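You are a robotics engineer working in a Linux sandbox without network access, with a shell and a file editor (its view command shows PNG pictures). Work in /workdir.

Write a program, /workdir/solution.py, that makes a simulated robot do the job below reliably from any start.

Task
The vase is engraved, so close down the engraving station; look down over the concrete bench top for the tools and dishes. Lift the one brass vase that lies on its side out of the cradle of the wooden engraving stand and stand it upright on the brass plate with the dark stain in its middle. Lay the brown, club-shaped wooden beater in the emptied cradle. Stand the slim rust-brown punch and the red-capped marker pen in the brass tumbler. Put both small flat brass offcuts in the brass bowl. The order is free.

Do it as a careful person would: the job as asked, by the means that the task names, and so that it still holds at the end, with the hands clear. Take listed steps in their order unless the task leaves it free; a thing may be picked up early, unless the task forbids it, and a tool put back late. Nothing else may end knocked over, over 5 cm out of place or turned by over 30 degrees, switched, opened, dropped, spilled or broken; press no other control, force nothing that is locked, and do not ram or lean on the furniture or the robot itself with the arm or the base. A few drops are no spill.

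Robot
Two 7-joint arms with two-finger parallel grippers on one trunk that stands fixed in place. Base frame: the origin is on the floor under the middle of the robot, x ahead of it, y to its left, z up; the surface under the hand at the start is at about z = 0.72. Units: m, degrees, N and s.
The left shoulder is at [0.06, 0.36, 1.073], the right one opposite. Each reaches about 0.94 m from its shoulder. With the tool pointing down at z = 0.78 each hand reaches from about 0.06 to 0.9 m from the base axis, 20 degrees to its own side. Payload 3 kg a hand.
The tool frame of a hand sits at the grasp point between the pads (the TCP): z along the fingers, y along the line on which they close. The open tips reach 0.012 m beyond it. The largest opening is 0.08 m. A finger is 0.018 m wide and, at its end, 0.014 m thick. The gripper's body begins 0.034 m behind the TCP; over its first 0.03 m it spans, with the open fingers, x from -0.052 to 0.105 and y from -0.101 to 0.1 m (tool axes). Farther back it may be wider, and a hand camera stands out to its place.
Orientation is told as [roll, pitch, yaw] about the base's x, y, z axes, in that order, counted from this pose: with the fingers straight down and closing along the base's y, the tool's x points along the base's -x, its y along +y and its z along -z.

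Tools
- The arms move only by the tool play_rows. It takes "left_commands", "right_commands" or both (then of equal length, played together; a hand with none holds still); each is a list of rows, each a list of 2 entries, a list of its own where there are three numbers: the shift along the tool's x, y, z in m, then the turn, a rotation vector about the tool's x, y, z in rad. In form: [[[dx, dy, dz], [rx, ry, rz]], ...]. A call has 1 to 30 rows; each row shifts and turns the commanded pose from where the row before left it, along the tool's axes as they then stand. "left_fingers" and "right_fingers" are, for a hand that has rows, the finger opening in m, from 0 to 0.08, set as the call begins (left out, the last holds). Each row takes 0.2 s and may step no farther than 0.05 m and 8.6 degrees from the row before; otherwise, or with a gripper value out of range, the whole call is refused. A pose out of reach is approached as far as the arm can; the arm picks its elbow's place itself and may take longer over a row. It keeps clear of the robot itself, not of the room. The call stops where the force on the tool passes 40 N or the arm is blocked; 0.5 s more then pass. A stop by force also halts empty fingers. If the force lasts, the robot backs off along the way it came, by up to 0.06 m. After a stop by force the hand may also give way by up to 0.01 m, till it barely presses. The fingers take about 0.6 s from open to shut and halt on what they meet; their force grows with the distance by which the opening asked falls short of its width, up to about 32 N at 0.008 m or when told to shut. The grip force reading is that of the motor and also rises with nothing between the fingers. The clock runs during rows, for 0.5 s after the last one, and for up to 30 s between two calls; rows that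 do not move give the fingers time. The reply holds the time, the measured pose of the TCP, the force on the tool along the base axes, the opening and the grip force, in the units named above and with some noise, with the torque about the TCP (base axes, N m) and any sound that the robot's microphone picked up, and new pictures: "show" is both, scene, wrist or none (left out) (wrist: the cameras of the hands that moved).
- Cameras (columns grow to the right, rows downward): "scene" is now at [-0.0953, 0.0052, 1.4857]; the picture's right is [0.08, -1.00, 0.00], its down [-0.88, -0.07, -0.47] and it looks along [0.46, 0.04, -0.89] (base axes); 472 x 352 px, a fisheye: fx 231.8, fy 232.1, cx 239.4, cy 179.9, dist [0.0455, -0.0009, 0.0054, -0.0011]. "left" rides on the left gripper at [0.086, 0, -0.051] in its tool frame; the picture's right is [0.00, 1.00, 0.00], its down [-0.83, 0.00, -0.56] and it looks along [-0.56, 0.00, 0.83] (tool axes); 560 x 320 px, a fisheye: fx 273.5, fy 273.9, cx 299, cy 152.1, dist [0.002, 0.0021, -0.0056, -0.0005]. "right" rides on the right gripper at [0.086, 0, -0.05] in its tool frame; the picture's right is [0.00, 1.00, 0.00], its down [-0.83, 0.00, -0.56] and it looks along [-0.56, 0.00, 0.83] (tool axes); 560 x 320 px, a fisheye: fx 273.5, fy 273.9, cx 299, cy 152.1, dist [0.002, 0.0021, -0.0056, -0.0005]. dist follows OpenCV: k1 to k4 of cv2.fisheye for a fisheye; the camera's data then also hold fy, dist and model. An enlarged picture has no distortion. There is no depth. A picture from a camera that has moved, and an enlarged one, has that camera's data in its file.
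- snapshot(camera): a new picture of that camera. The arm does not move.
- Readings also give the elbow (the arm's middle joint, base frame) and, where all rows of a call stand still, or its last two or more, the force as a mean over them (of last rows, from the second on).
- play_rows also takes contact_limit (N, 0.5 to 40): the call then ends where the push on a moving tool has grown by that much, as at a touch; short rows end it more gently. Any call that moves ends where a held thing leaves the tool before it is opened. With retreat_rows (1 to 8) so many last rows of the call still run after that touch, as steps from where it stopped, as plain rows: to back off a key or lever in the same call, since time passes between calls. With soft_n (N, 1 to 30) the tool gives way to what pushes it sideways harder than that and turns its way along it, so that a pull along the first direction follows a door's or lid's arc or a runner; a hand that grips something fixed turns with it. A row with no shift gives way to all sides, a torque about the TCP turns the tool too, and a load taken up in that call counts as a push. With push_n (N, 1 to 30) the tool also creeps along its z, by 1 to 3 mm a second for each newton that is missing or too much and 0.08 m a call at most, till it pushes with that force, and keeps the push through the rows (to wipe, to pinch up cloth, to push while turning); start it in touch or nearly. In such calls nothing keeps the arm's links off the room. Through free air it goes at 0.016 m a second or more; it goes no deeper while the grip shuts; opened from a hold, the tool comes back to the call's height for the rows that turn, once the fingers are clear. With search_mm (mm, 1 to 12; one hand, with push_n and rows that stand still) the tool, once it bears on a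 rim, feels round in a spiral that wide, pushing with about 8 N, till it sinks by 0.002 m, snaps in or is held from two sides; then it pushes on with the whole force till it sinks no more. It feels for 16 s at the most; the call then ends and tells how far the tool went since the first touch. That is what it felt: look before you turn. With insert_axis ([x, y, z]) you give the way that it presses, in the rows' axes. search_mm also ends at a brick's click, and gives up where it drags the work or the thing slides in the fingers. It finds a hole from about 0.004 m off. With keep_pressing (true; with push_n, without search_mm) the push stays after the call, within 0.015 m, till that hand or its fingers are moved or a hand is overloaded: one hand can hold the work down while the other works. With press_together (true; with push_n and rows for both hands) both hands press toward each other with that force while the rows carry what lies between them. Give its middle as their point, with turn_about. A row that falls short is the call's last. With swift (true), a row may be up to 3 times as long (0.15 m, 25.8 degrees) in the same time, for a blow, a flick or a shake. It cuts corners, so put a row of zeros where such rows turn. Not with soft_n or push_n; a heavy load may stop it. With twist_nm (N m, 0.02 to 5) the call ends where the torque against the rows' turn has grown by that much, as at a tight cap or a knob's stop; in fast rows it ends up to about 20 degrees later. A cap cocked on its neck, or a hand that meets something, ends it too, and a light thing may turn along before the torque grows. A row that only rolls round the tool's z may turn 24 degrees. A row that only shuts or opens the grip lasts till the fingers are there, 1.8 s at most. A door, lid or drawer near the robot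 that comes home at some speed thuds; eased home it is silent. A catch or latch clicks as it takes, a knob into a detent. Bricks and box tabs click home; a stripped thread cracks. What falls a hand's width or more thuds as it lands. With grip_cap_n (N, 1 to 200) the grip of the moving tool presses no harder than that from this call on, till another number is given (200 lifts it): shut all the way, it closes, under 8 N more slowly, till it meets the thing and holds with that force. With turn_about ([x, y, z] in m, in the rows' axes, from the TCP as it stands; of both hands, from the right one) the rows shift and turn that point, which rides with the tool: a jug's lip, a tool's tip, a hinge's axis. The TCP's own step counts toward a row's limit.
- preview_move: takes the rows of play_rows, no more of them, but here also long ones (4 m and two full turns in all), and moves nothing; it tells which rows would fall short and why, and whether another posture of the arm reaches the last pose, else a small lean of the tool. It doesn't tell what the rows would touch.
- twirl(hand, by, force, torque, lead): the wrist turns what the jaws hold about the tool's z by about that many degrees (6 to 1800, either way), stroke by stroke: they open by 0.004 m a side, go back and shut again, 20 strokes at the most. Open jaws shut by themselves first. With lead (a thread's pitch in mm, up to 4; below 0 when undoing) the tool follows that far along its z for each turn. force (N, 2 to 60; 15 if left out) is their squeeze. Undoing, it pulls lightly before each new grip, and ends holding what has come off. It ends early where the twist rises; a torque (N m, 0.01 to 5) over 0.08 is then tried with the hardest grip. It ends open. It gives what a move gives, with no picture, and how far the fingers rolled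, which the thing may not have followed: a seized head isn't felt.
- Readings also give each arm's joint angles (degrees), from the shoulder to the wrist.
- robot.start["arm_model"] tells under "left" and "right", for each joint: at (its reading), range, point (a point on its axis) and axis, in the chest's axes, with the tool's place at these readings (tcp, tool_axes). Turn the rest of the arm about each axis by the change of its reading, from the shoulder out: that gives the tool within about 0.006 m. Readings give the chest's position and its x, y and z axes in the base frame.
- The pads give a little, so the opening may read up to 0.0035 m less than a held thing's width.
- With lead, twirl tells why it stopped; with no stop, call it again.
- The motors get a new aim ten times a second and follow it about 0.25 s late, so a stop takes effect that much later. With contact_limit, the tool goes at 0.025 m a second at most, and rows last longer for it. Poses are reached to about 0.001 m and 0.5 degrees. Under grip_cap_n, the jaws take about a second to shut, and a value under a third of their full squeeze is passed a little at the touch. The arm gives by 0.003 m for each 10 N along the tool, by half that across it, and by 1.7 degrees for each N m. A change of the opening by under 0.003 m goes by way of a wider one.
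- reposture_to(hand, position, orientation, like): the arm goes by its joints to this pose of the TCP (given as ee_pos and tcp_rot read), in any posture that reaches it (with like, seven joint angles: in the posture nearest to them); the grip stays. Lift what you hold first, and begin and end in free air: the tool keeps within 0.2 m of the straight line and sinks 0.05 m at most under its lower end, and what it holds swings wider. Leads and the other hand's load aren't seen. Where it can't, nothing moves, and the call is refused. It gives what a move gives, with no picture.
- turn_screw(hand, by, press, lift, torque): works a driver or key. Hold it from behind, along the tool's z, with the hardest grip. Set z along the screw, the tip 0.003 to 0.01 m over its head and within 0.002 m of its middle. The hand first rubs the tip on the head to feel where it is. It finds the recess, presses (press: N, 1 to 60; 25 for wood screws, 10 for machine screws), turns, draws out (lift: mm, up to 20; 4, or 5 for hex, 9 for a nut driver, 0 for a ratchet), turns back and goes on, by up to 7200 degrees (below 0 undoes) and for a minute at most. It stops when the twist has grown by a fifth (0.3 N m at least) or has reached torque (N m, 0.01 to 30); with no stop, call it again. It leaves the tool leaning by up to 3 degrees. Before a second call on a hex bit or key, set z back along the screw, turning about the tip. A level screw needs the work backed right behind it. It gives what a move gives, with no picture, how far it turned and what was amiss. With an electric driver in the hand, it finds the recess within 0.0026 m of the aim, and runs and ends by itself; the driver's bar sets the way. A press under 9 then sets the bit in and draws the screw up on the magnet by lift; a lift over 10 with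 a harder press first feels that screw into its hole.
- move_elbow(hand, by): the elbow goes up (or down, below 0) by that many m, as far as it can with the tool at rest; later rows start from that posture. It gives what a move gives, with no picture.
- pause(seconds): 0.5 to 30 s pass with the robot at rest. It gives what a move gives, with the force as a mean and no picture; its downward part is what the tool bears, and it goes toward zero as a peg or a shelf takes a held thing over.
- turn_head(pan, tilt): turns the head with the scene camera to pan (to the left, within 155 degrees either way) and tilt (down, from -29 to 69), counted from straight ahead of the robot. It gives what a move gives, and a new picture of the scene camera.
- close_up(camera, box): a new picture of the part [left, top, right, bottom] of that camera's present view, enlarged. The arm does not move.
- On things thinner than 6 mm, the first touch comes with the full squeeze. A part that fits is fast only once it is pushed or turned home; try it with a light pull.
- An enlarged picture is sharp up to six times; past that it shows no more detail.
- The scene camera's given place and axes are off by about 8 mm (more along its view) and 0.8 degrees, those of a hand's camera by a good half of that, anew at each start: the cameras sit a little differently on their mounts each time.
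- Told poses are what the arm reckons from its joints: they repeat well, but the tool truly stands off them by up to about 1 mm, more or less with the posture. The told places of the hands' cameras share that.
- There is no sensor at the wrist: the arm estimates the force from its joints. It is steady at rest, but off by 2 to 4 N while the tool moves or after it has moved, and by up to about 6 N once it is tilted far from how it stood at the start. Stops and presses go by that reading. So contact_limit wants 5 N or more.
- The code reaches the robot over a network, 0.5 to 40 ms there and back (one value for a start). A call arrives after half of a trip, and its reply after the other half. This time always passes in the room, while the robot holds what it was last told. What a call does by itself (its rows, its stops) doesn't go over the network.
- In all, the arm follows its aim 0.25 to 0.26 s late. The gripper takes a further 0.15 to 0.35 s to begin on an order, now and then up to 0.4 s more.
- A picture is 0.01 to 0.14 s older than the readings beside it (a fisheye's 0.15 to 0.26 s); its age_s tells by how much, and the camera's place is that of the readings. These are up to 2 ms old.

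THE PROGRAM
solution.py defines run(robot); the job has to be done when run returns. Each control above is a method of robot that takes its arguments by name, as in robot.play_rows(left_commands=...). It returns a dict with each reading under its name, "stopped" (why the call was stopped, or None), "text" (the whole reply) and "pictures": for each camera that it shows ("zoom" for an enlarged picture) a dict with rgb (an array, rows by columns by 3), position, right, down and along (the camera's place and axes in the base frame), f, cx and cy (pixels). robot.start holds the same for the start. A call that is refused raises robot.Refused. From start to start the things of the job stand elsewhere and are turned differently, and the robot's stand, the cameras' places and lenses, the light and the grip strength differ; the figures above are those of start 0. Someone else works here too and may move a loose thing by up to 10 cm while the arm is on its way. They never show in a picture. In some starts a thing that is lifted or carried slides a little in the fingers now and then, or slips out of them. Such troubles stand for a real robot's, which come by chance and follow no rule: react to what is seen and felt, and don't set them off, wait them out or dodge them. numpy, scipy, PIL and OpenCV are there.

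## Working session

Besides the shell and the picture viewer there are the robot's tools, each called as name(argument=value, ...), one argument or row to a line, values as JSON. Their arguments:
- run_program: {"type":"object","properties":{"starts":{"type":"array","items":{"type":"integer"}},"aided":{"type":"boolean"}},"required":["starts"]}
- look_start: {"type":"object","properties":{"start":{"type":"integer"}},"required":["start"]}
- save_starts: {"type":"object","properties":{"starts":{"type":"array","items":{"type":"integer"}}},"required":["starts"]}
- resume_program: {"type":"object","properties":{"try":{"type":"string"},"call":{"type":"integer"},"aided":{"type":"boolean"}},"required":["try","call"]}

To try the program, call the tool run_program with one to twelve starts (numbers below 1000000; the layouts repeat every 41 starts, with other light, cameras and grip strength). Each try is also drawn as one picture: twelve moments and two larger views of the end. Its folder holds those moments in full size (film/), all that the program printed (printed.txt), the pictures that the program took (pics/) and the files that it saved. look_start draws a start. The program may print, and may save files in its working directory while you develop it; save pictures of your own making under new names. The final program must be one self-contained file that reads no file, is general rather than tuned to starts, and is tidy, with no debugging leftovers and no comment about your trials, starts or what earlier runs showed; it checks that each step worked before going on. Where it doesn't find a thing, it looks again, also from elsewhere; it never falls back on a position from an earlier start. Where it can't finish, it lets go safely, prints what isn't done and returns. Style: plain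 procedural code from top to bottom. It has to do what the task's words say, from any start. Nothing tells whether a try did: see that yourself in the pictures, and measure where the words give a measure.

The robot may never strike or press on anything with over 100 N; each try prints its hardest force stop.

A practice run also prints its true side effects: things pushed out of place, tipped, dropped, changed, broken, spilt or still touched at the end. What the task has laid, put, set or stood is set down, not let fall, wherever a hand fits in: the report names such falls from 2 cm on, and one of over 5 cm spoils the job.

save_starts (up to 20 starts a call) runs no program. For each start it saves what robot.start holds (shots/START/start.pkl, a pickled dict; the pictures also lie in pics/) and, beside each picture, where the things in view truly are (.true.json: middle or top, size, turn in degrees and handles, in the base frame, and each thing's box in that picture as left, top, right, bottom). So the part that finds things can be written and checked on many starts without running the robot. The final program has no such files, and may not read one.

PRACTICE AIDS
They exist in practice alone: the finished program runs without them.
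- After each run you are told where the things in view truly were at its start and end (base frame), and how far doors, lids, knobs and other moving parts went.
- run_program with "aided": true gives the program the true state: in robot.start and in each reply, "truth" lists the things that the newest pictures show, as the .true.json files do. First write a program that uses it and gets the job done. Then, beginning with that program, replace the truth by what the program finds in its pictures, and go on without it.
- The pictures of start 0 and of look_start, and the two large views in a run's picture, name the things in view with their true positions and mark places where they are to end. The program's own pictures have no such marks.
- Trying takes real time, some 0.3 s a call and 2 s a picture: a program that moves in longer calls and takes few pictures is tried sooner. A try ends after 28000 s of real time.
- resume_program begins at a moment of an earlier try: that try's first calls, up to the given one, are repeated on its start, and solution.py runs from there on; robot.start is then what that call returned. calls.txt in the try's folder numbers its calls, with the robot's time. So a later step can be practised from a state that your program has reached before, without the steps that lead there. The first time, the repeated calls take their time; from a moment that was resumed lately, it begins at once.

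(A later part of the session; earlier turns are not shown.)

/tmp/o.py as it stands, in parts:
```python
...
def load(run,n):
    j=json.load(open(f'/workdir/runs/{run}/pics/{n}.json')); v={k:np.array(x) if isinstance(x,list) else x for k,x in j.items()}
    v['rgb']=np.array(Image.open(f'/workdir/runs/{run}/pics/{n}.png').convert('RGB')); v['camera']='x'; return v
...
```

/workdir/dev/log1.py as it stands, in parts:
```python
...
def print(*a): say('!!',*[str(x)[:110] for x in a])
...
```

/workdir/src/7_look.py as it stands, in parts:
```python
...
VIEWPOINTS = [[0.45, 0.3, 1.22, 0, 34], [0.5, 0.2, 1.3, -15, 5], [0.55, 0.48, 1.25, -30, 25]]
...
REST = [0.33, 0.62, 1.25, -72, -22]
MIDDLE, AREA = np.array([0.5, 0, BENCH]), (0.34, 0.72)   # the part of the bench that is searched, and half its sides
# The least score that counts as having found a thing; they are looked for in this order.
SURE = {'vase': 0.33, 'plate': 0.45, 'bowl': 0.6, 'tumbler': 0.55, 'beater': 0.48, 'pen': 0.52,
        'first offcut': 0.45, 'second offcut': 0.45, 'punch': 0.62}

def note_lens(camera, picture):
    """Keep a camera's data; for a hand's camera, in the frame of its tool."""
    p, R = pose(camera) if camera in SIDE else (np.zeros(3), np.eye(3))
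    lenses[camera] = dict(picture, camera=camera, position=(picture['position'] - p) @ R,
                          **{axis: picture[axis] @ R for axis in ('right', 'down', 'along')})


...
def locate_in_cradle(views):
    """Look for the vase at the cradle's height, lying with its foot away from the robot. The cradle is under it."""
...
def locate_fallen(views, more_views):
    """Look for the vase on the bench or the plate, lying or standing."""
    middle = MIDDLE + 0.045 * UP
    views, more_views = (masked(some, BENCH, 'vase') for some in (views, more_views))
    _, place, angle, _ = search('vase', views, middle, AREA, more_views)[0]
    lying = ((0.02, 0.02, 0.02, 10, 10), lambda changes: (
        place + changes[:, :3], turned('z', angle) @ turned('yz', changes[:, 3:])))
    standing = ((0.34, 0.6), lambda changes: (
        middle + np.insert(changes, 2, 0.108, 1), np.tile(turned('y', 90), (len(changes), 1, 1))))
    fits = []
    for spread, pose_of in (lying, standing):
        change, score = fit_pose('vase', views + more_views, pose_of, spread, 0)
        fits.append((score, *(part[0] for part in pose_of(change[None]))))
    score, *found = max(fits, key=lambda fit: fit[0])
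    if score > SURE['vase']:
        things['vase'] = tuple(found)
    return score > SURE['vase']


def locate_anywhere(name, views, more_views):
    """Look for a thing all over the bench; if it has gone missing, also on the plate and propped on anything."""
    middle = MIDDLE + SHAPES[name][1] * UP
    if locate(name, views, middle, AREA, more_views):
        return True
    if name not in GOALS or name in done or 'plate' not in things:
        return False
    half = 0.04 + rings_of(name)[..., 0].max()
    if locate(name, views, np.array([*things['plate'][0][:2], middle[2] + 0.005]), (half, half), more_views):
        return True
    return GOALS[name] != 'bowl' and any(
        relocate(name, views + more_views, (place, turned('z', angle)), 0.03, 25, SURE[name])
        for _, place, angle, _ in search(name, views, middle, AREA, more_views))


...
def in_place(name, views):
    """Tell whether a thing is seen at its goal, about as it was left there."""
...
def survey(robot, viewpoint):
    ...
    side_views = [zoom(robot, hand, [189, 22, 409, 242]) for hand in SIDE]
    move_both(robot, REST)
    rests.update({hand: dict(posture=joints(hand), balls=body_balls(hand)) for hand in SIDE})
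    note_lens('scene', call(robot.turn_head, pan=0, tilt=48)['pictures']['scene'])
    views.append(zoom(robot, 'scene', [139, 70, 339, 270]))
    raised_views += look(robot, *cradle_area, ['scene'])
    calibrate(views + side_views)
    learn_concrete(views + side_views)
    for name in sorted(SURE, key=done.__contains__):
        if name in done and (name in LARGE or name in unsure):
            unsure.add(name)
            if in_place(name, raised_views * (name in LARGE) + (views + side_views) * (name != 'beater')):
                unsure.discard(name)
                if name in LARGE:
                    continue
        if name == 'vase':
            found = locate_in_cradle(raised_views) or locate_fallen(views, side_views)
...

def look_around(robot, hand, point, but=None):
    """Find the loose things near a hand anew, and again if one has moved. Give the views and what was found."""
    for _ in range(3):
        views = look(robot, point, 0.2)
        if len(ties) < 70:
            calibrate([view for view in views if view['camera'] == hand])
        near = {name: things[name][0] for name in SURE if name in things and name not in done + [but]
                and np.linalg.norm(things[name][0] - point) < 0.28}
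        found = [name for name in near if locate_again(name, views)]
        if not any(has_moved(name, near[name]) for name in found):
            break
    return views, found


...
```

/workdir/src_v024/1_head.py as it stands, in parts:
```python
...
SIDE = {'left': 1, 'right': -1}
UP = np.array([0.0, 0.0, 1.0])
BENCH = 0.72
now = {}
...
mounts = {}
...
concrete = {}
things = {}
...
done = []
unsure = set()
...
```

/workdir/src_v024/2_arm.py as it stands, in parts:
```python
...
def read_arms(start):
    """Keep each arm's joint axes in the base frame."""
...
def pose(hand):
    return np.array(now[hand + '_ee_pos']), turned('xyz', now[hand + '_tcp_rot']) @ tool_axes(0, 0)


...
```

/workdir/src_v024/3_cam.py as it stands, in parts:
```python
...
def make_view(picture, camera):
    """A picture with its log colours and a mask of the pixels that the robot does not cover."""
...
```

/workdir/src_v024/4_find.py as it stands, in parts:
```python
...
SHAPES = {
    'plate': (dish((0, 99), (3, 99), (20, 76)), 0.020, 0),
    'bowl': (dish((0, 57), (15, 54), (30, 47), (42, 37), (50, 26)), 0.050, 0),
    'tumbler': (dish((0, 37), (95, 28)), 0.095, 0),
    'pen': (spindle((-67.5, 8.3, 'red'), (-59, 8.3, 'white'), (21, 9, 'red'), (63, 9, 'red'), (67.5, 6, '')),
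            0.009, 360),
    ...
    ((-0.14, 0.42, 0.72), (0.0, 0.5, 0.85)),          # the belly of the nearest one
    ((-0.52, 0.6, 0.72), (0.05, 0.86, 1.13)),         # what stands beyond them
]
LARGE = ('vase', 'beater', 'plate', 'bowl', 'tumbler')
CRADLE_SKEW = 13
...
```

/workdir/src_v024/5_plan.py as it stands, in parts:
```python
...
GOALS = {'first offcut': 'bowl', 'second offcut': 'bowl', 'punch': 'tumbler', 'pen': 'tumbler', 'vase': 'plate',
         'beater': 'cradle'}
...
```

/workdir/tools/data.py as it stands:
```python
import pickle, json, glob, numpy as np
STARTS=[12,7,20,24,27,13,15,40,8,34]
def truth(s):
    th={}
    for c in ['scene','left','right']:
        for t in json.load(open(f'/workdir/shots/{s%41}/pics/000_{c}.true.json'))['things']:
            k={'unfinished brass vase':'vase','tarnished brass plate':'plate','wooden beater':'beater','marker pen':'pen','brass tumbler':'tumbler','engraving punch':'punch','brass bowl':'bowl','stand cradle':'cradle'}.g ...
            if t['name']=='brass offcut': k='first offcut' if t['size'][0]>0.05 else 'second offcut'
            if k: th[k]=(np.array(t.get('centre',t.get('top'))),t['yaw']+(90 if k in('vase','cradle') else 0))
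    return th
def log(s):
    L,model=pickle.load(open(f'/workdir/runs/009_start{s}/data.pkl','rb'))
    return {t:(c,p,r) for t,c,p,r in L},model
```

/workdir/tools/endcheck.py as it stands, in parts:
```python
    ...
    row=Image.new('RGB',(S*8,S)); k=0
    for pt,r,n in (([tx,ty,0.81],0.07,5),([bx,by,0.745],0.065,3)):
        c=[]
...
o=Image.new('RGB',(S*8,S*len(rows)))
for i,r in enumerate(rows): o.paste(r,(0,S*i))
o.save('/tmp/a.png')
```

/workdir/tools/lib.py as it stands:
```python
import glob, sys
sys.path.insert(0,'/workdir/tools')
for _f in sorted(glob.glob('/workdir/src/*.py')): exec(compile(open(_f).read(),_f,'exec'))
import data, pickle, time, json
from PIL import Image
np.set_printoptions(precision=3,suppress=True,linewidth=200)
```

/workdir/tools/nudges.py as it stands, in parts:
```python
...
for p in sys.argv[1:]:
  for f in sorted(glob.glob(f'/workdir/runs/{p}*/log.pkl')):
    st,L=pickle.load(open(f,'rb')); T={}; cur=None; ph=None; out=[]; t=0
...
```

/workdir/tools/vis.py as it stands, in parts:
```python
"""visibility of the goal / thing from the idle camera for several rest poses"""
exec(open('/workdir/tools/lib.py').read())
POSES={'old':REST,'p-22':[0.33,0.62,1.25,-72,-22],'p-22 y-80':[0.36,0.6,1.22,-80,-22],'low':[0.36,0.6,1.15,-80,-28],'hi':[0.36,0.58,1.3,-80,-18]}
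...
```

View /tmp/a.png

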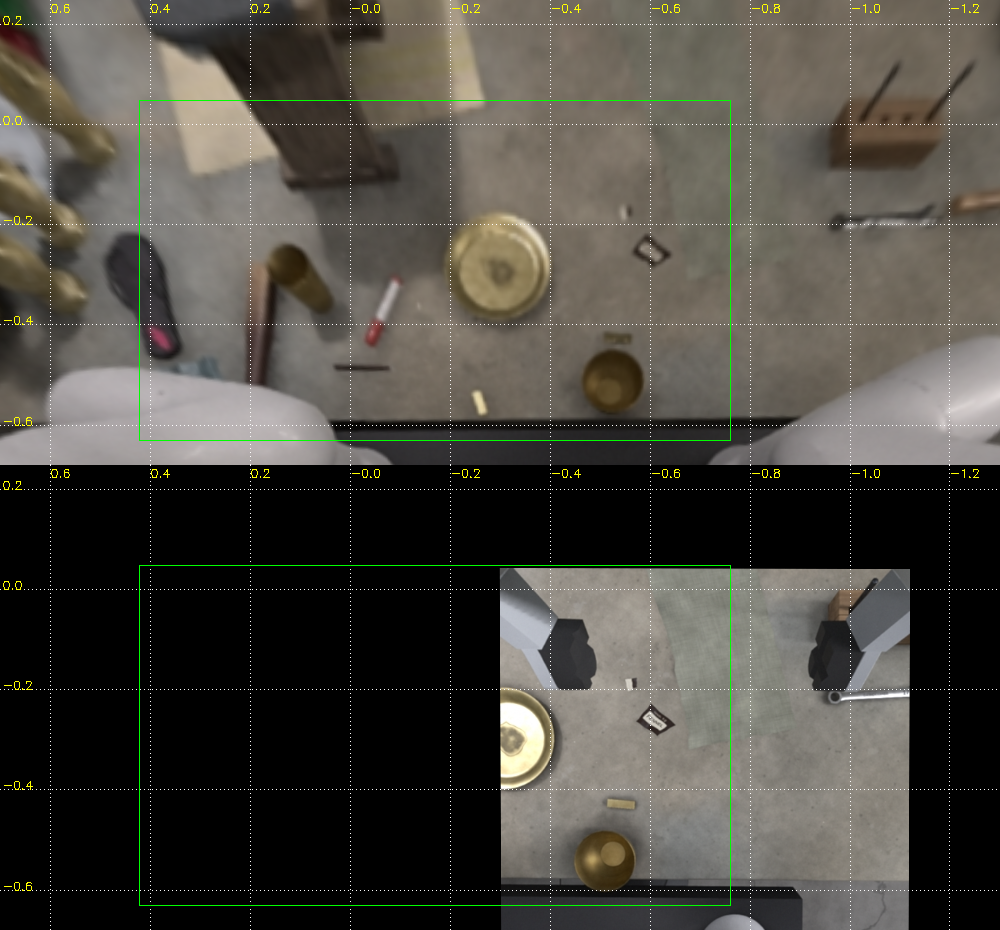

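```bash
cd /workdir && cp -r src src_v026 && python - <<'EOF'
p='src/7_look.py'; s=open(p).read()
def rep(old,new):
    global s
    assert s.count(old)==1,old
    s=s.replace(old,new)
rep("""MIDDLE, AREA = np.array([0.5, 0, BENCH]), (0.34, 0.72)   # the part of the bench that is searched, and half its sides
""","""AREA = (0.34, 0.62)   # half the sides of the work area
""")
rep("""def note_lens(camera, picture):""","""def work_area(height):
    \"\"\"A point over the middle of the work area: the bench before the stand, short of the tool rack and the vases.\"\"\"
    return things['cradle'][0] * [1, 1, 0] + [-0.29, -0.18, BENCH + height]


def note_lens(camera, picture):""")
rep("middle = MIDDLE + 0.045 * UP","middle = work_area(0.045)")
rep("standing = ((0.34, 0.6), lambda","standing = (AREA, lambda")
rep("middle = MIDDLE + SHAPES[name][1] * UP","middle = work_area(SHAPES[name][1])")
rep('"""Look for a thing all over the bench; if','"""Look for a thing all over the work area; if')
i=s.index("    for name in sorted(SURE, key=done.__contains__):"); j=s.index("def look_around")
s=s[:i]+"""    cradled = locate_in_cradle(raised_views) if 'vase' not in done else False
    if 'cradle' not in things:
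        return
    for name in sorted(SURE, key=done.__contains__):
        if name in done:
            doubted = name in unsure
            unsure.add(name)
            if in_place(name, raised_views * (name in LARGE) + (views + side_views) * (name != 'beater')):
                unsure.remove(name)
                if name in LARGE or (GOALS[name] == 'tumbler' and not doubted):
                    continue
        if name == 'vase':
            found = cradled or locate_fallen(views, side_views)
        else:
            found = locate_anywhere(name, views, side_views)
        if found and name in done:
            done.remove(name)
            unsure.discard(name)


"""+s[j:]
open(p,'w').write(s)
p='src/4_find.py'; s=open(p).read()
rep("""    ((-0.52, 0.6, 0.72), (0.05, 0.86, 1.13)),         # what stands beyond them
""","""    ((-0.52, 0.6, 0.72), (0.05, 0.86, 1.13)),         # what stands beyond them
    ((-0.12, -1.18, 0.72), (0.03, -0.92, 0.9)),       # the tool rack
""")
open(p,'w').write(s)
EOF
grep -n "MIDDLE" src/*.py tools/*.py | cut -c1-120; sed -n '/^def survey/,/^def look_around/p' src/7_look.py
```

```text
def survey(robot, viewpoint):
    """Look over the bench with both hands and the head, and find all things; the hands end at rest."""
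    cradle_area = np.array([0.82, 0.12, CRADLED]), 0.33
    raised_views = look(robot, *cradle_area, SIDE)
    move_both(robot, viewpoint)
    views = [zoom(robot, hand, [149, 2, 449, 302]) for hand in SIDE]
    move_both(robot, SIDE_VIEWPOINT)
    side_views = [zoom(robot, hand, [189, 22, 409, 242]) for hand in SIDE]
    move_both(robot, REST)
    rests.update({hand: dict(posture=joints(hand), balls=body_balls(hand)) for hand in SIDE})
    note_lens('scene', call(robot.turn_head, pan=0, tilt=48)['pictures']['scene'])
    views.append(zoom(robot, 'scene', [139, 70, 339, 270]))
    raised_views += look(robot, *cradle_area, ['scene'])
    calibrate(views + side_views)
    learn_concrete(views + side_views)
    cradled = locate_in_cradle(raised_views) if 'vase' not in done else False
    if 'cradle' not in things:
        return
    for name in sorted(SURE, key=done.__contains__):
        if name in done:
            doubted = name in unsure
            unsure.add(name)
            if in_place(name, raised_views * (name in LARGE) + (views + side_views) * (name != 'beater')):
                unsure.remove(name)
                if name in LARGE or (GOALS[name] == 'tumbler' and not doubted):
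                    continue
        if name == 'vase':
            found = cradled or locate_fallen(views, side_views)
        else:
            found = locate_anywhere(name, views, side_views)
        if found and name in done:
            done.remove(name)
            unsure.discard(name)


def look_around(robot, hand, point, but=None):
```

```bash
cd /workdir && python - <<'EOF'
p='src/7_look.py'; s=open(p).read()
def rep(old,new):
    global s
    assert s.count(old)==1,old
    s=s.replace(old,new)
rep("""    cradled = locate_in_cradle(raised_views) if 'vase' not in done else False
""","""    cradled = 'vase' not in done and locate_in_cradle(raised_views)
""")
rep("""        if name in done:
            doubted = name in unsure
            unsure.add(name)
            if in_place(name, raised_views * (name in LARGE) + (views + side_views) * (name != 'beater')):
                unsure.remove(name)
                if name in LARGE or (GOALS[name] == 'tumbler' and not doubted):
                    continue
""","""        goal_views = raised_views * (name in LARGE) + (views + side_views) * (name != 'beater')
        if name in done and confirmed(name, goal_views):
            continue
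""")
rep("""def survey(robot, viewpoint):""",'''def confirmed(name, views):
    """Check a thing that was put in its place. Tell whether it is so surely there that it need not be searched for."""
    doubted = name in unsure
    if not in_place(name, views):
        unsure.add(name)
        return False
    unsure.discard(name)
    return name in LARGE or (GOALS[name] == 'tumbler' and not doubted)


def survey(robot, viewpoint):''')
open(p,'w').write(s)
EOF
cat > tools/resurvey.py <<'EOF'
"""resurvey.py runs...: replay every logged survey through the present survey(); print errors and best false fits"""
exec(open('/workdir/tools/lib.py').read())
import sys
class Fake:
    def __init__(s,calls): s.calls=list(calls)
    def _n(s,**a): return s.calls.pop(0)[2]
    pause=snapshot=close_up=play_rows=turn_head=_n
_search=search; FITS={}
def search(name,views,origin,half,more_views=()):
    r=_search(name,views,origin,half,more_views)
    if half==AREA: FITS.setdefault(name,r[0])
    return r
for p in sys.argv[1:]:
  for f in sorted(glob.glob(f'/workdir/runs/{p}*/log.pkl')):
    st,L=pickle.load(open(f,'rb')); now.clear(); now.update(st); read_arms(st)
    for c in (mounts,textures,ties,concrete,things,rests,unsure): c.clear()
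    for h in SIDE: note_lens(h,st['pictures'][h])
    T={}; first=True
    for i,e in enumerate(L):
        if e[0]=='call': now.update(e[2]); T.update(e[3]); continue
        if e[1][0]!='survey': continue
        j=next(k for k in range(i+1,len(L)) if L[k][0]=='mark'); TT=dict(T)
        for c in L[i+1:j]: TT.update(c[3])
        things.clear(); things.update(e[2]); done[:]=e[3]; FITS.clear(); unsure.clear()
        if not first and len(e)>4: mounts.update(e[4]); calibrate=lambda v:None
        else: exec(compile(open('/workdir/src/3_cam.py').read(),'c','exec'))
        first=False; keep=dict(now); was=list(done)
        try: survey(Fake(L[i+1:j]),VIEWPOINTS[0])
        except Exception as x: print(f.split('/')[-2],'ERR',repr(x)[:80]); continue
        finally: now.clear(); now.update(keep)
        err={n:min(np.linalg.norm(np.subtract(t['centre'],things[n][0])[:2]) for k,t in TT.items() if k==n or 'offcut' in k and 'offcut' in n)*1000 for n in things if n!='cradle' and (n in TT)}
        print(f.split('/')[-2][-8:],'t%.0f'%now['t'],'done',len(was),'->',len(done),'unsure',*unsure,'missing',*(set(SHAPES)-set(things)),'off',*['%s:%.0f'%(n[:4],d) for n,d in err.items() if d>6 and n not in done],
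              'false',*['%s %.2f/%.1f %s'%(n[:4],r[0],r[3],np.round((r[1]-things['cradle'][0])[:2],2)) for n,r in FITS.items() if n in was and r[0]>SURE[n]-0.12],
              'weak',*['%s %.2f'%(n[:4],r[0]) for n,r in FITS.items() if n not in was and r[0]<SURE[n]+0.08],flush=True)
    del L
EOF
(python tools/resurvey.py 025 > /tmp/r1.txt 2>&1 & python tools/resurvey.py 023 > /tmp/r2.txt 2>&1; wait); cat /tmp/r1.txt /tmp/r2.txt | cut -c1-170
```

```text
start228 t0 done 0 -> 0 unsure missing off false weak
start228 t258 done 3 -> 3 unsure missing off false weak
start228 t342 done 3 -> 3 unsure missing off false weak
start228 t623 done 6 -> 6 unsure missing off false weak tumb 0.57
start230 t0 done 0 -> 0 unsure missing off false weak
start230 t517 done 6 -> 6 unsure missing off false weak tumb 0.59
start235 t0 done 0 -> 0 unsure missing off false weak
start235 t492 done 6 -> 6 unsure missing off false firs 0.35/2.0 [-0.27 -0.61] seco 0.35/2.0 [-0.27 -0.61] weak tumb 0.56
start236 t0 done 0 -> 0 unsure missing off false weak
start236 t428 done 6 -> 6 unsure missing off false weak tumb 0.49
start237 t0 done 0 -> 0 unsure missing off false weak
start237 t325 done 4 -> 4 unsure missing off vase:6 false weak tumb 0.50
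start237 t503 done 6 -> 6 unsure missing off false weak tumb 0.50
start238 t0 done 0 -> 0 unsure missing off false weak
start238 t435 done 6 -> 6 unsure missing off false weak
start239 t0 done 0 -> 0 unsure missing off false weak
start239 t445 done 6 -> 6 unsure missing off false weak tumb 0.58
start240 t0 done 0 -> 0 unsure missing off false weak
start240 t485 done 6 -> 6 unsure missing off false weak tumb 0.46
start241 t0 done 0 -> 0 unsure missing off false weak
start241 t258 done 3 -> 3 unsure missing off false weak
start241 t518 done 6 -> 6 unsure missing off false weak tumb 0.55
start242 t0 done 0 -> 0 unsure missing off beat:7 false weak
start242 t441 done 6 -> 6 unsure missing off false weak tumb 0.57
start216 t0 done 0 -> 0 unsure missing off false weak
start216 t436 done 6 -> 6 unsure missing off false weak
start217 t0 done 0 -> 0 unsure missing off false weak
start217 t418 done 6 -> 6 unsure missing off false weak tumb 0.54
start218 t0 done 0 -> 0 unsure missing off false weak
start218 t407 done 6 -> 6 unsure missing off false firs 0.34/2.0 [-0.27 -0.61] seco 0.34/2.0 [-0.27 -0.61] weak tumb 0.51
start219 t0 done 0 -> 0 unsure missing off false weak
start219 t450 done 6 -> 6 unsure missing off false weak tumb 0.60
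start220 t0 done 0 -> 0 unsure missing off false weak
start220 t500 done 6 -> 6 unsure missing off false weak tumb 0.60
start221 t0 done 0 -> 0 unsure missing off false weak
start221 t482 done 6 -> 6 unsure missing off false weak tumb 0.47
start222 t0 done 0 -> 0 unsure missing off false weak
start222 t424 done 6 -> 6 unsure missing off false firs 0.34/2.0 [-0.26 -0.61] seco 0.34/2.0 [-0.26 -0.61] weak tumb 0.53
start223 t0 done 0 -> 0 unsure missing off false weak
start223 t506 done 6 -> 6 unsure missing off false weak tumb 0.60
start224 t0 done 0 -> 0 unsure missing off false weak
start224 t429 done 6 -> 6 unsure missing off false weak
start225 t0 done 0 -> 0 unsure missing off false weak
start225 t259 done 3 -> 3 unsure missing off false weak
start225 t581 done 6 -> 6 unsure missing off false weak tumb 0.61
```

```bash
cd /workdir; cat > /tmp/t.py <<'EOF'
exec(open('/workdir/tools/lib.py').read())
import sys
rows=[]
for f in sorted(glob.glob(f'/workdir/runs/{sys.argv[1]}*/log.pkl')):
    st,L=pickle.load(open(f,'rb')); now.clear(); now.update(st); read_arms(st); T={}
    for i,e in enumerate(L):
        if e[0]=='call': now.update(e[2]); T.update(e[3]); continue
        if e[1][0] not in('around','goal','gone'): continue
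        things.clear(); things.update(e[2]); done[:]=e[3]; mounts.clear(); mounts.update(e[4]); concrete.update(e[5])
        views=[]
        for c in L[i+1:i+5]:
            if c[0]!='call': break
            now.update(c[2]); 
            if 'camera' in c[1]: views.append(make_view(next(iter(c[2]['pictures'].values())),c[1]['camera']))
        if e[1][0]=='gone': hand=None; pt=things[e[1][1]][0]
        else: pt=pose(e[1][2])[0]*[1,1,0]+0.77*UP
        for n in ('tumbler','bowl'):
            k=sum(GOALS[o]==n for o in done)
            if np.linalg.norm(things[n][0]-pt)>0.26 or (k==0 and i%3): continue
            c=things.pop(n); fits=search(n,views,c[0],(0.125,0.125)); things[n]=c
            tr=[x for x in fits if np.linalg.norm((x[1]-T[n]['centre'])[:2])<0.012]; fa=[x for x in fits if np.linalg.norm((x[1]-T[n]['centre'])[:2])>=0.012 and x[3]>=0.7]
            rows.append((n,k,tr[0][0] if tr else 0,tr[0][3] if tr else 0,fa[0][0] if fa else 0))
    del L
pickle.dump(rows,open(f'/tmp/rows{sys.argv[1]}.pkl','wb'))
EOF
(python /tmp/t.py 025 & python /tmp/t.py 023; wait); python - <<'EOF'
import pickle,numpy as np
R=pickle.load(open('/tmp/rows025.pkl','rb'))+pickle.load(open('/tmp/rows023.pkl','rb'))
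for n in('tumbler','bowl'):
  for k in range(3):
    a=np.array([r[2:] for r in R if r[:2]==(n,k)])
    if len(a):
        ok=a[:,1]>=0.7
        print(n,k,len(a),'shown',ok.sum(),'true pct0/5/25/50',np.percentile(a[ok,0],[0,5,25,50]).round(2),'false top',np.sort(a[:,2])[-5:].round(2))
EOF
```

```text
tumbler 0 27 shown 19 true pct0/5/25/50 [0.54 0.56 0.66 0.79] false top [0.   0.   0.03 0.09 0.36]
tumbler 1 63 shown 47 true pct0/5/25/50 [0.47 0.51 0.61 0.67] false top [0.   0.33 0.43 0.53 0.55]
tumbler 2 39 shown 25 true pct0/5/25/50 [0.41 0.44 0.5  0.52] false top [0.38 0.39 0.39 0.4  0.46]
bowl 0 30 shown 30 true pct0/5/25/50 [0.61 0.64 0.76 0.81] false top [0.   0.   0.   0.   0.37]
bowl 1 53 shown 53 true pct0/5/25/50 [0.6  0.63 0.69 0.82] false top [0. 0. 0. 0. 0.]
bowl 2 14 shown 14 true pct0/5/25/50 [0.71 0.72 0.8  0.84] false top [0. 0. 0. 0. 0.]
```

```bash
cd /workdir && sed -i "s|            rows.append((n,k,tr|            if fa and fa[0][0]>0.42: print(f.split('/')[-2],'%.0f'%now['t'],e[1][:3],n,k,'false %.2f/%.1f'%(fa[0][0],fa[0][3]),np.round((fa[0][1]-T[n]['centre'])[:2],3),'true',[('%.2f/%.1f'%(x[0],x[3])) for x in tr],'with prior',['%.2f/%.1f %.0f'%(x[0],x[3],1000*np.linalg.norm((x[1]-T[n]['centre'])[:2])) for x in search(n,views,c[0],(0.125,0.125))[:2]])\n            rows.append((n,k,tr|; s|for n in ('tumbler','bowl')|for n in ('tumbler',)|" /tmp/t.py; (python /tmp/t.py 025 & python /tmp/t.py 023; wait)
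```

```text
023_start221 332 ('gone', 'tumbler') tumbler 1 false 0.43/0.8 [-0.046 -0.075] true ['0.47/1.2'] with prior ['0.52/0.7 28', '0.48/1.1 1']
023_start221 402 ('gone', 'plate') tumbler 2 false 0.46/0.9 [-0.038 -0.074] true ['0.51/0.6'] with prior ['0.60/0.6 73', '0.51/0.6 2']
023_start224 257 ('goal', 'pen', 'right') tumbler 1 false 0.55/0.7 [ 0.006 -0.022] true ['0.75/0.8'] with prior ['0.75/0.8 3', '0.75/0.8 3']
025_start228 444 ('gone', 'tumbler') tumbler 1 false 0.53/0.9 [ 0.007 -0.137] true ['0.58/1.1'] with prior ['0.58/1.1 1', '0.58/1.1 1']
```

```bash
cd /workdir && sed -i 's/row=Image.new(.RGB.,(S\*8,S))/row=Image.new("RGB",(S*5,S))/; s/0.07,5)/0.07,3)/; s/0.065,3)/0.065,2)/; s/^o=Image.new.*/o=Image.new("RGB",(S*10,S*((len(rows)+1)\/\/2)))/; s/o.paste(r,(0,S\*i))/o.paste(r,(i%2*S*5,S*(i\/\/2)))/; s/S=150/S=125/' tools/endcheck.py && python tools/endcheck.py 026 243:.357,.192,.255,-.271 246:.456,.202,.302,-.323 247:.45,.314,.301,-.172 249:.376,.097,.241,-.256 250:.335,.289,.257,-.246 251:.411,.07,.322,-.41 252:.407,.194,.324,-.303 248:.463,.062,.305,-.346
```

```text
(no output)
```

View /tmp/a.png

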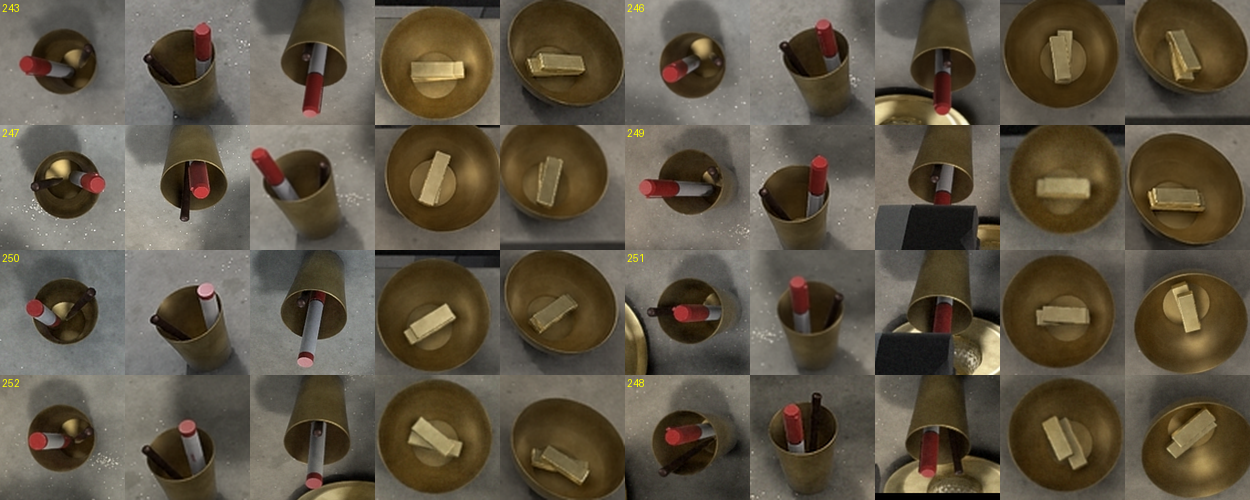

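```bash
cd /workdir && cat src/*.py > solution.py && python -m py_compile solution.py && awk 'length>120' solution.py | wc -l && md5sum solution.py
```

```text
0
b75372574bdab4c43c03b7cfecd74975  solution.py
```

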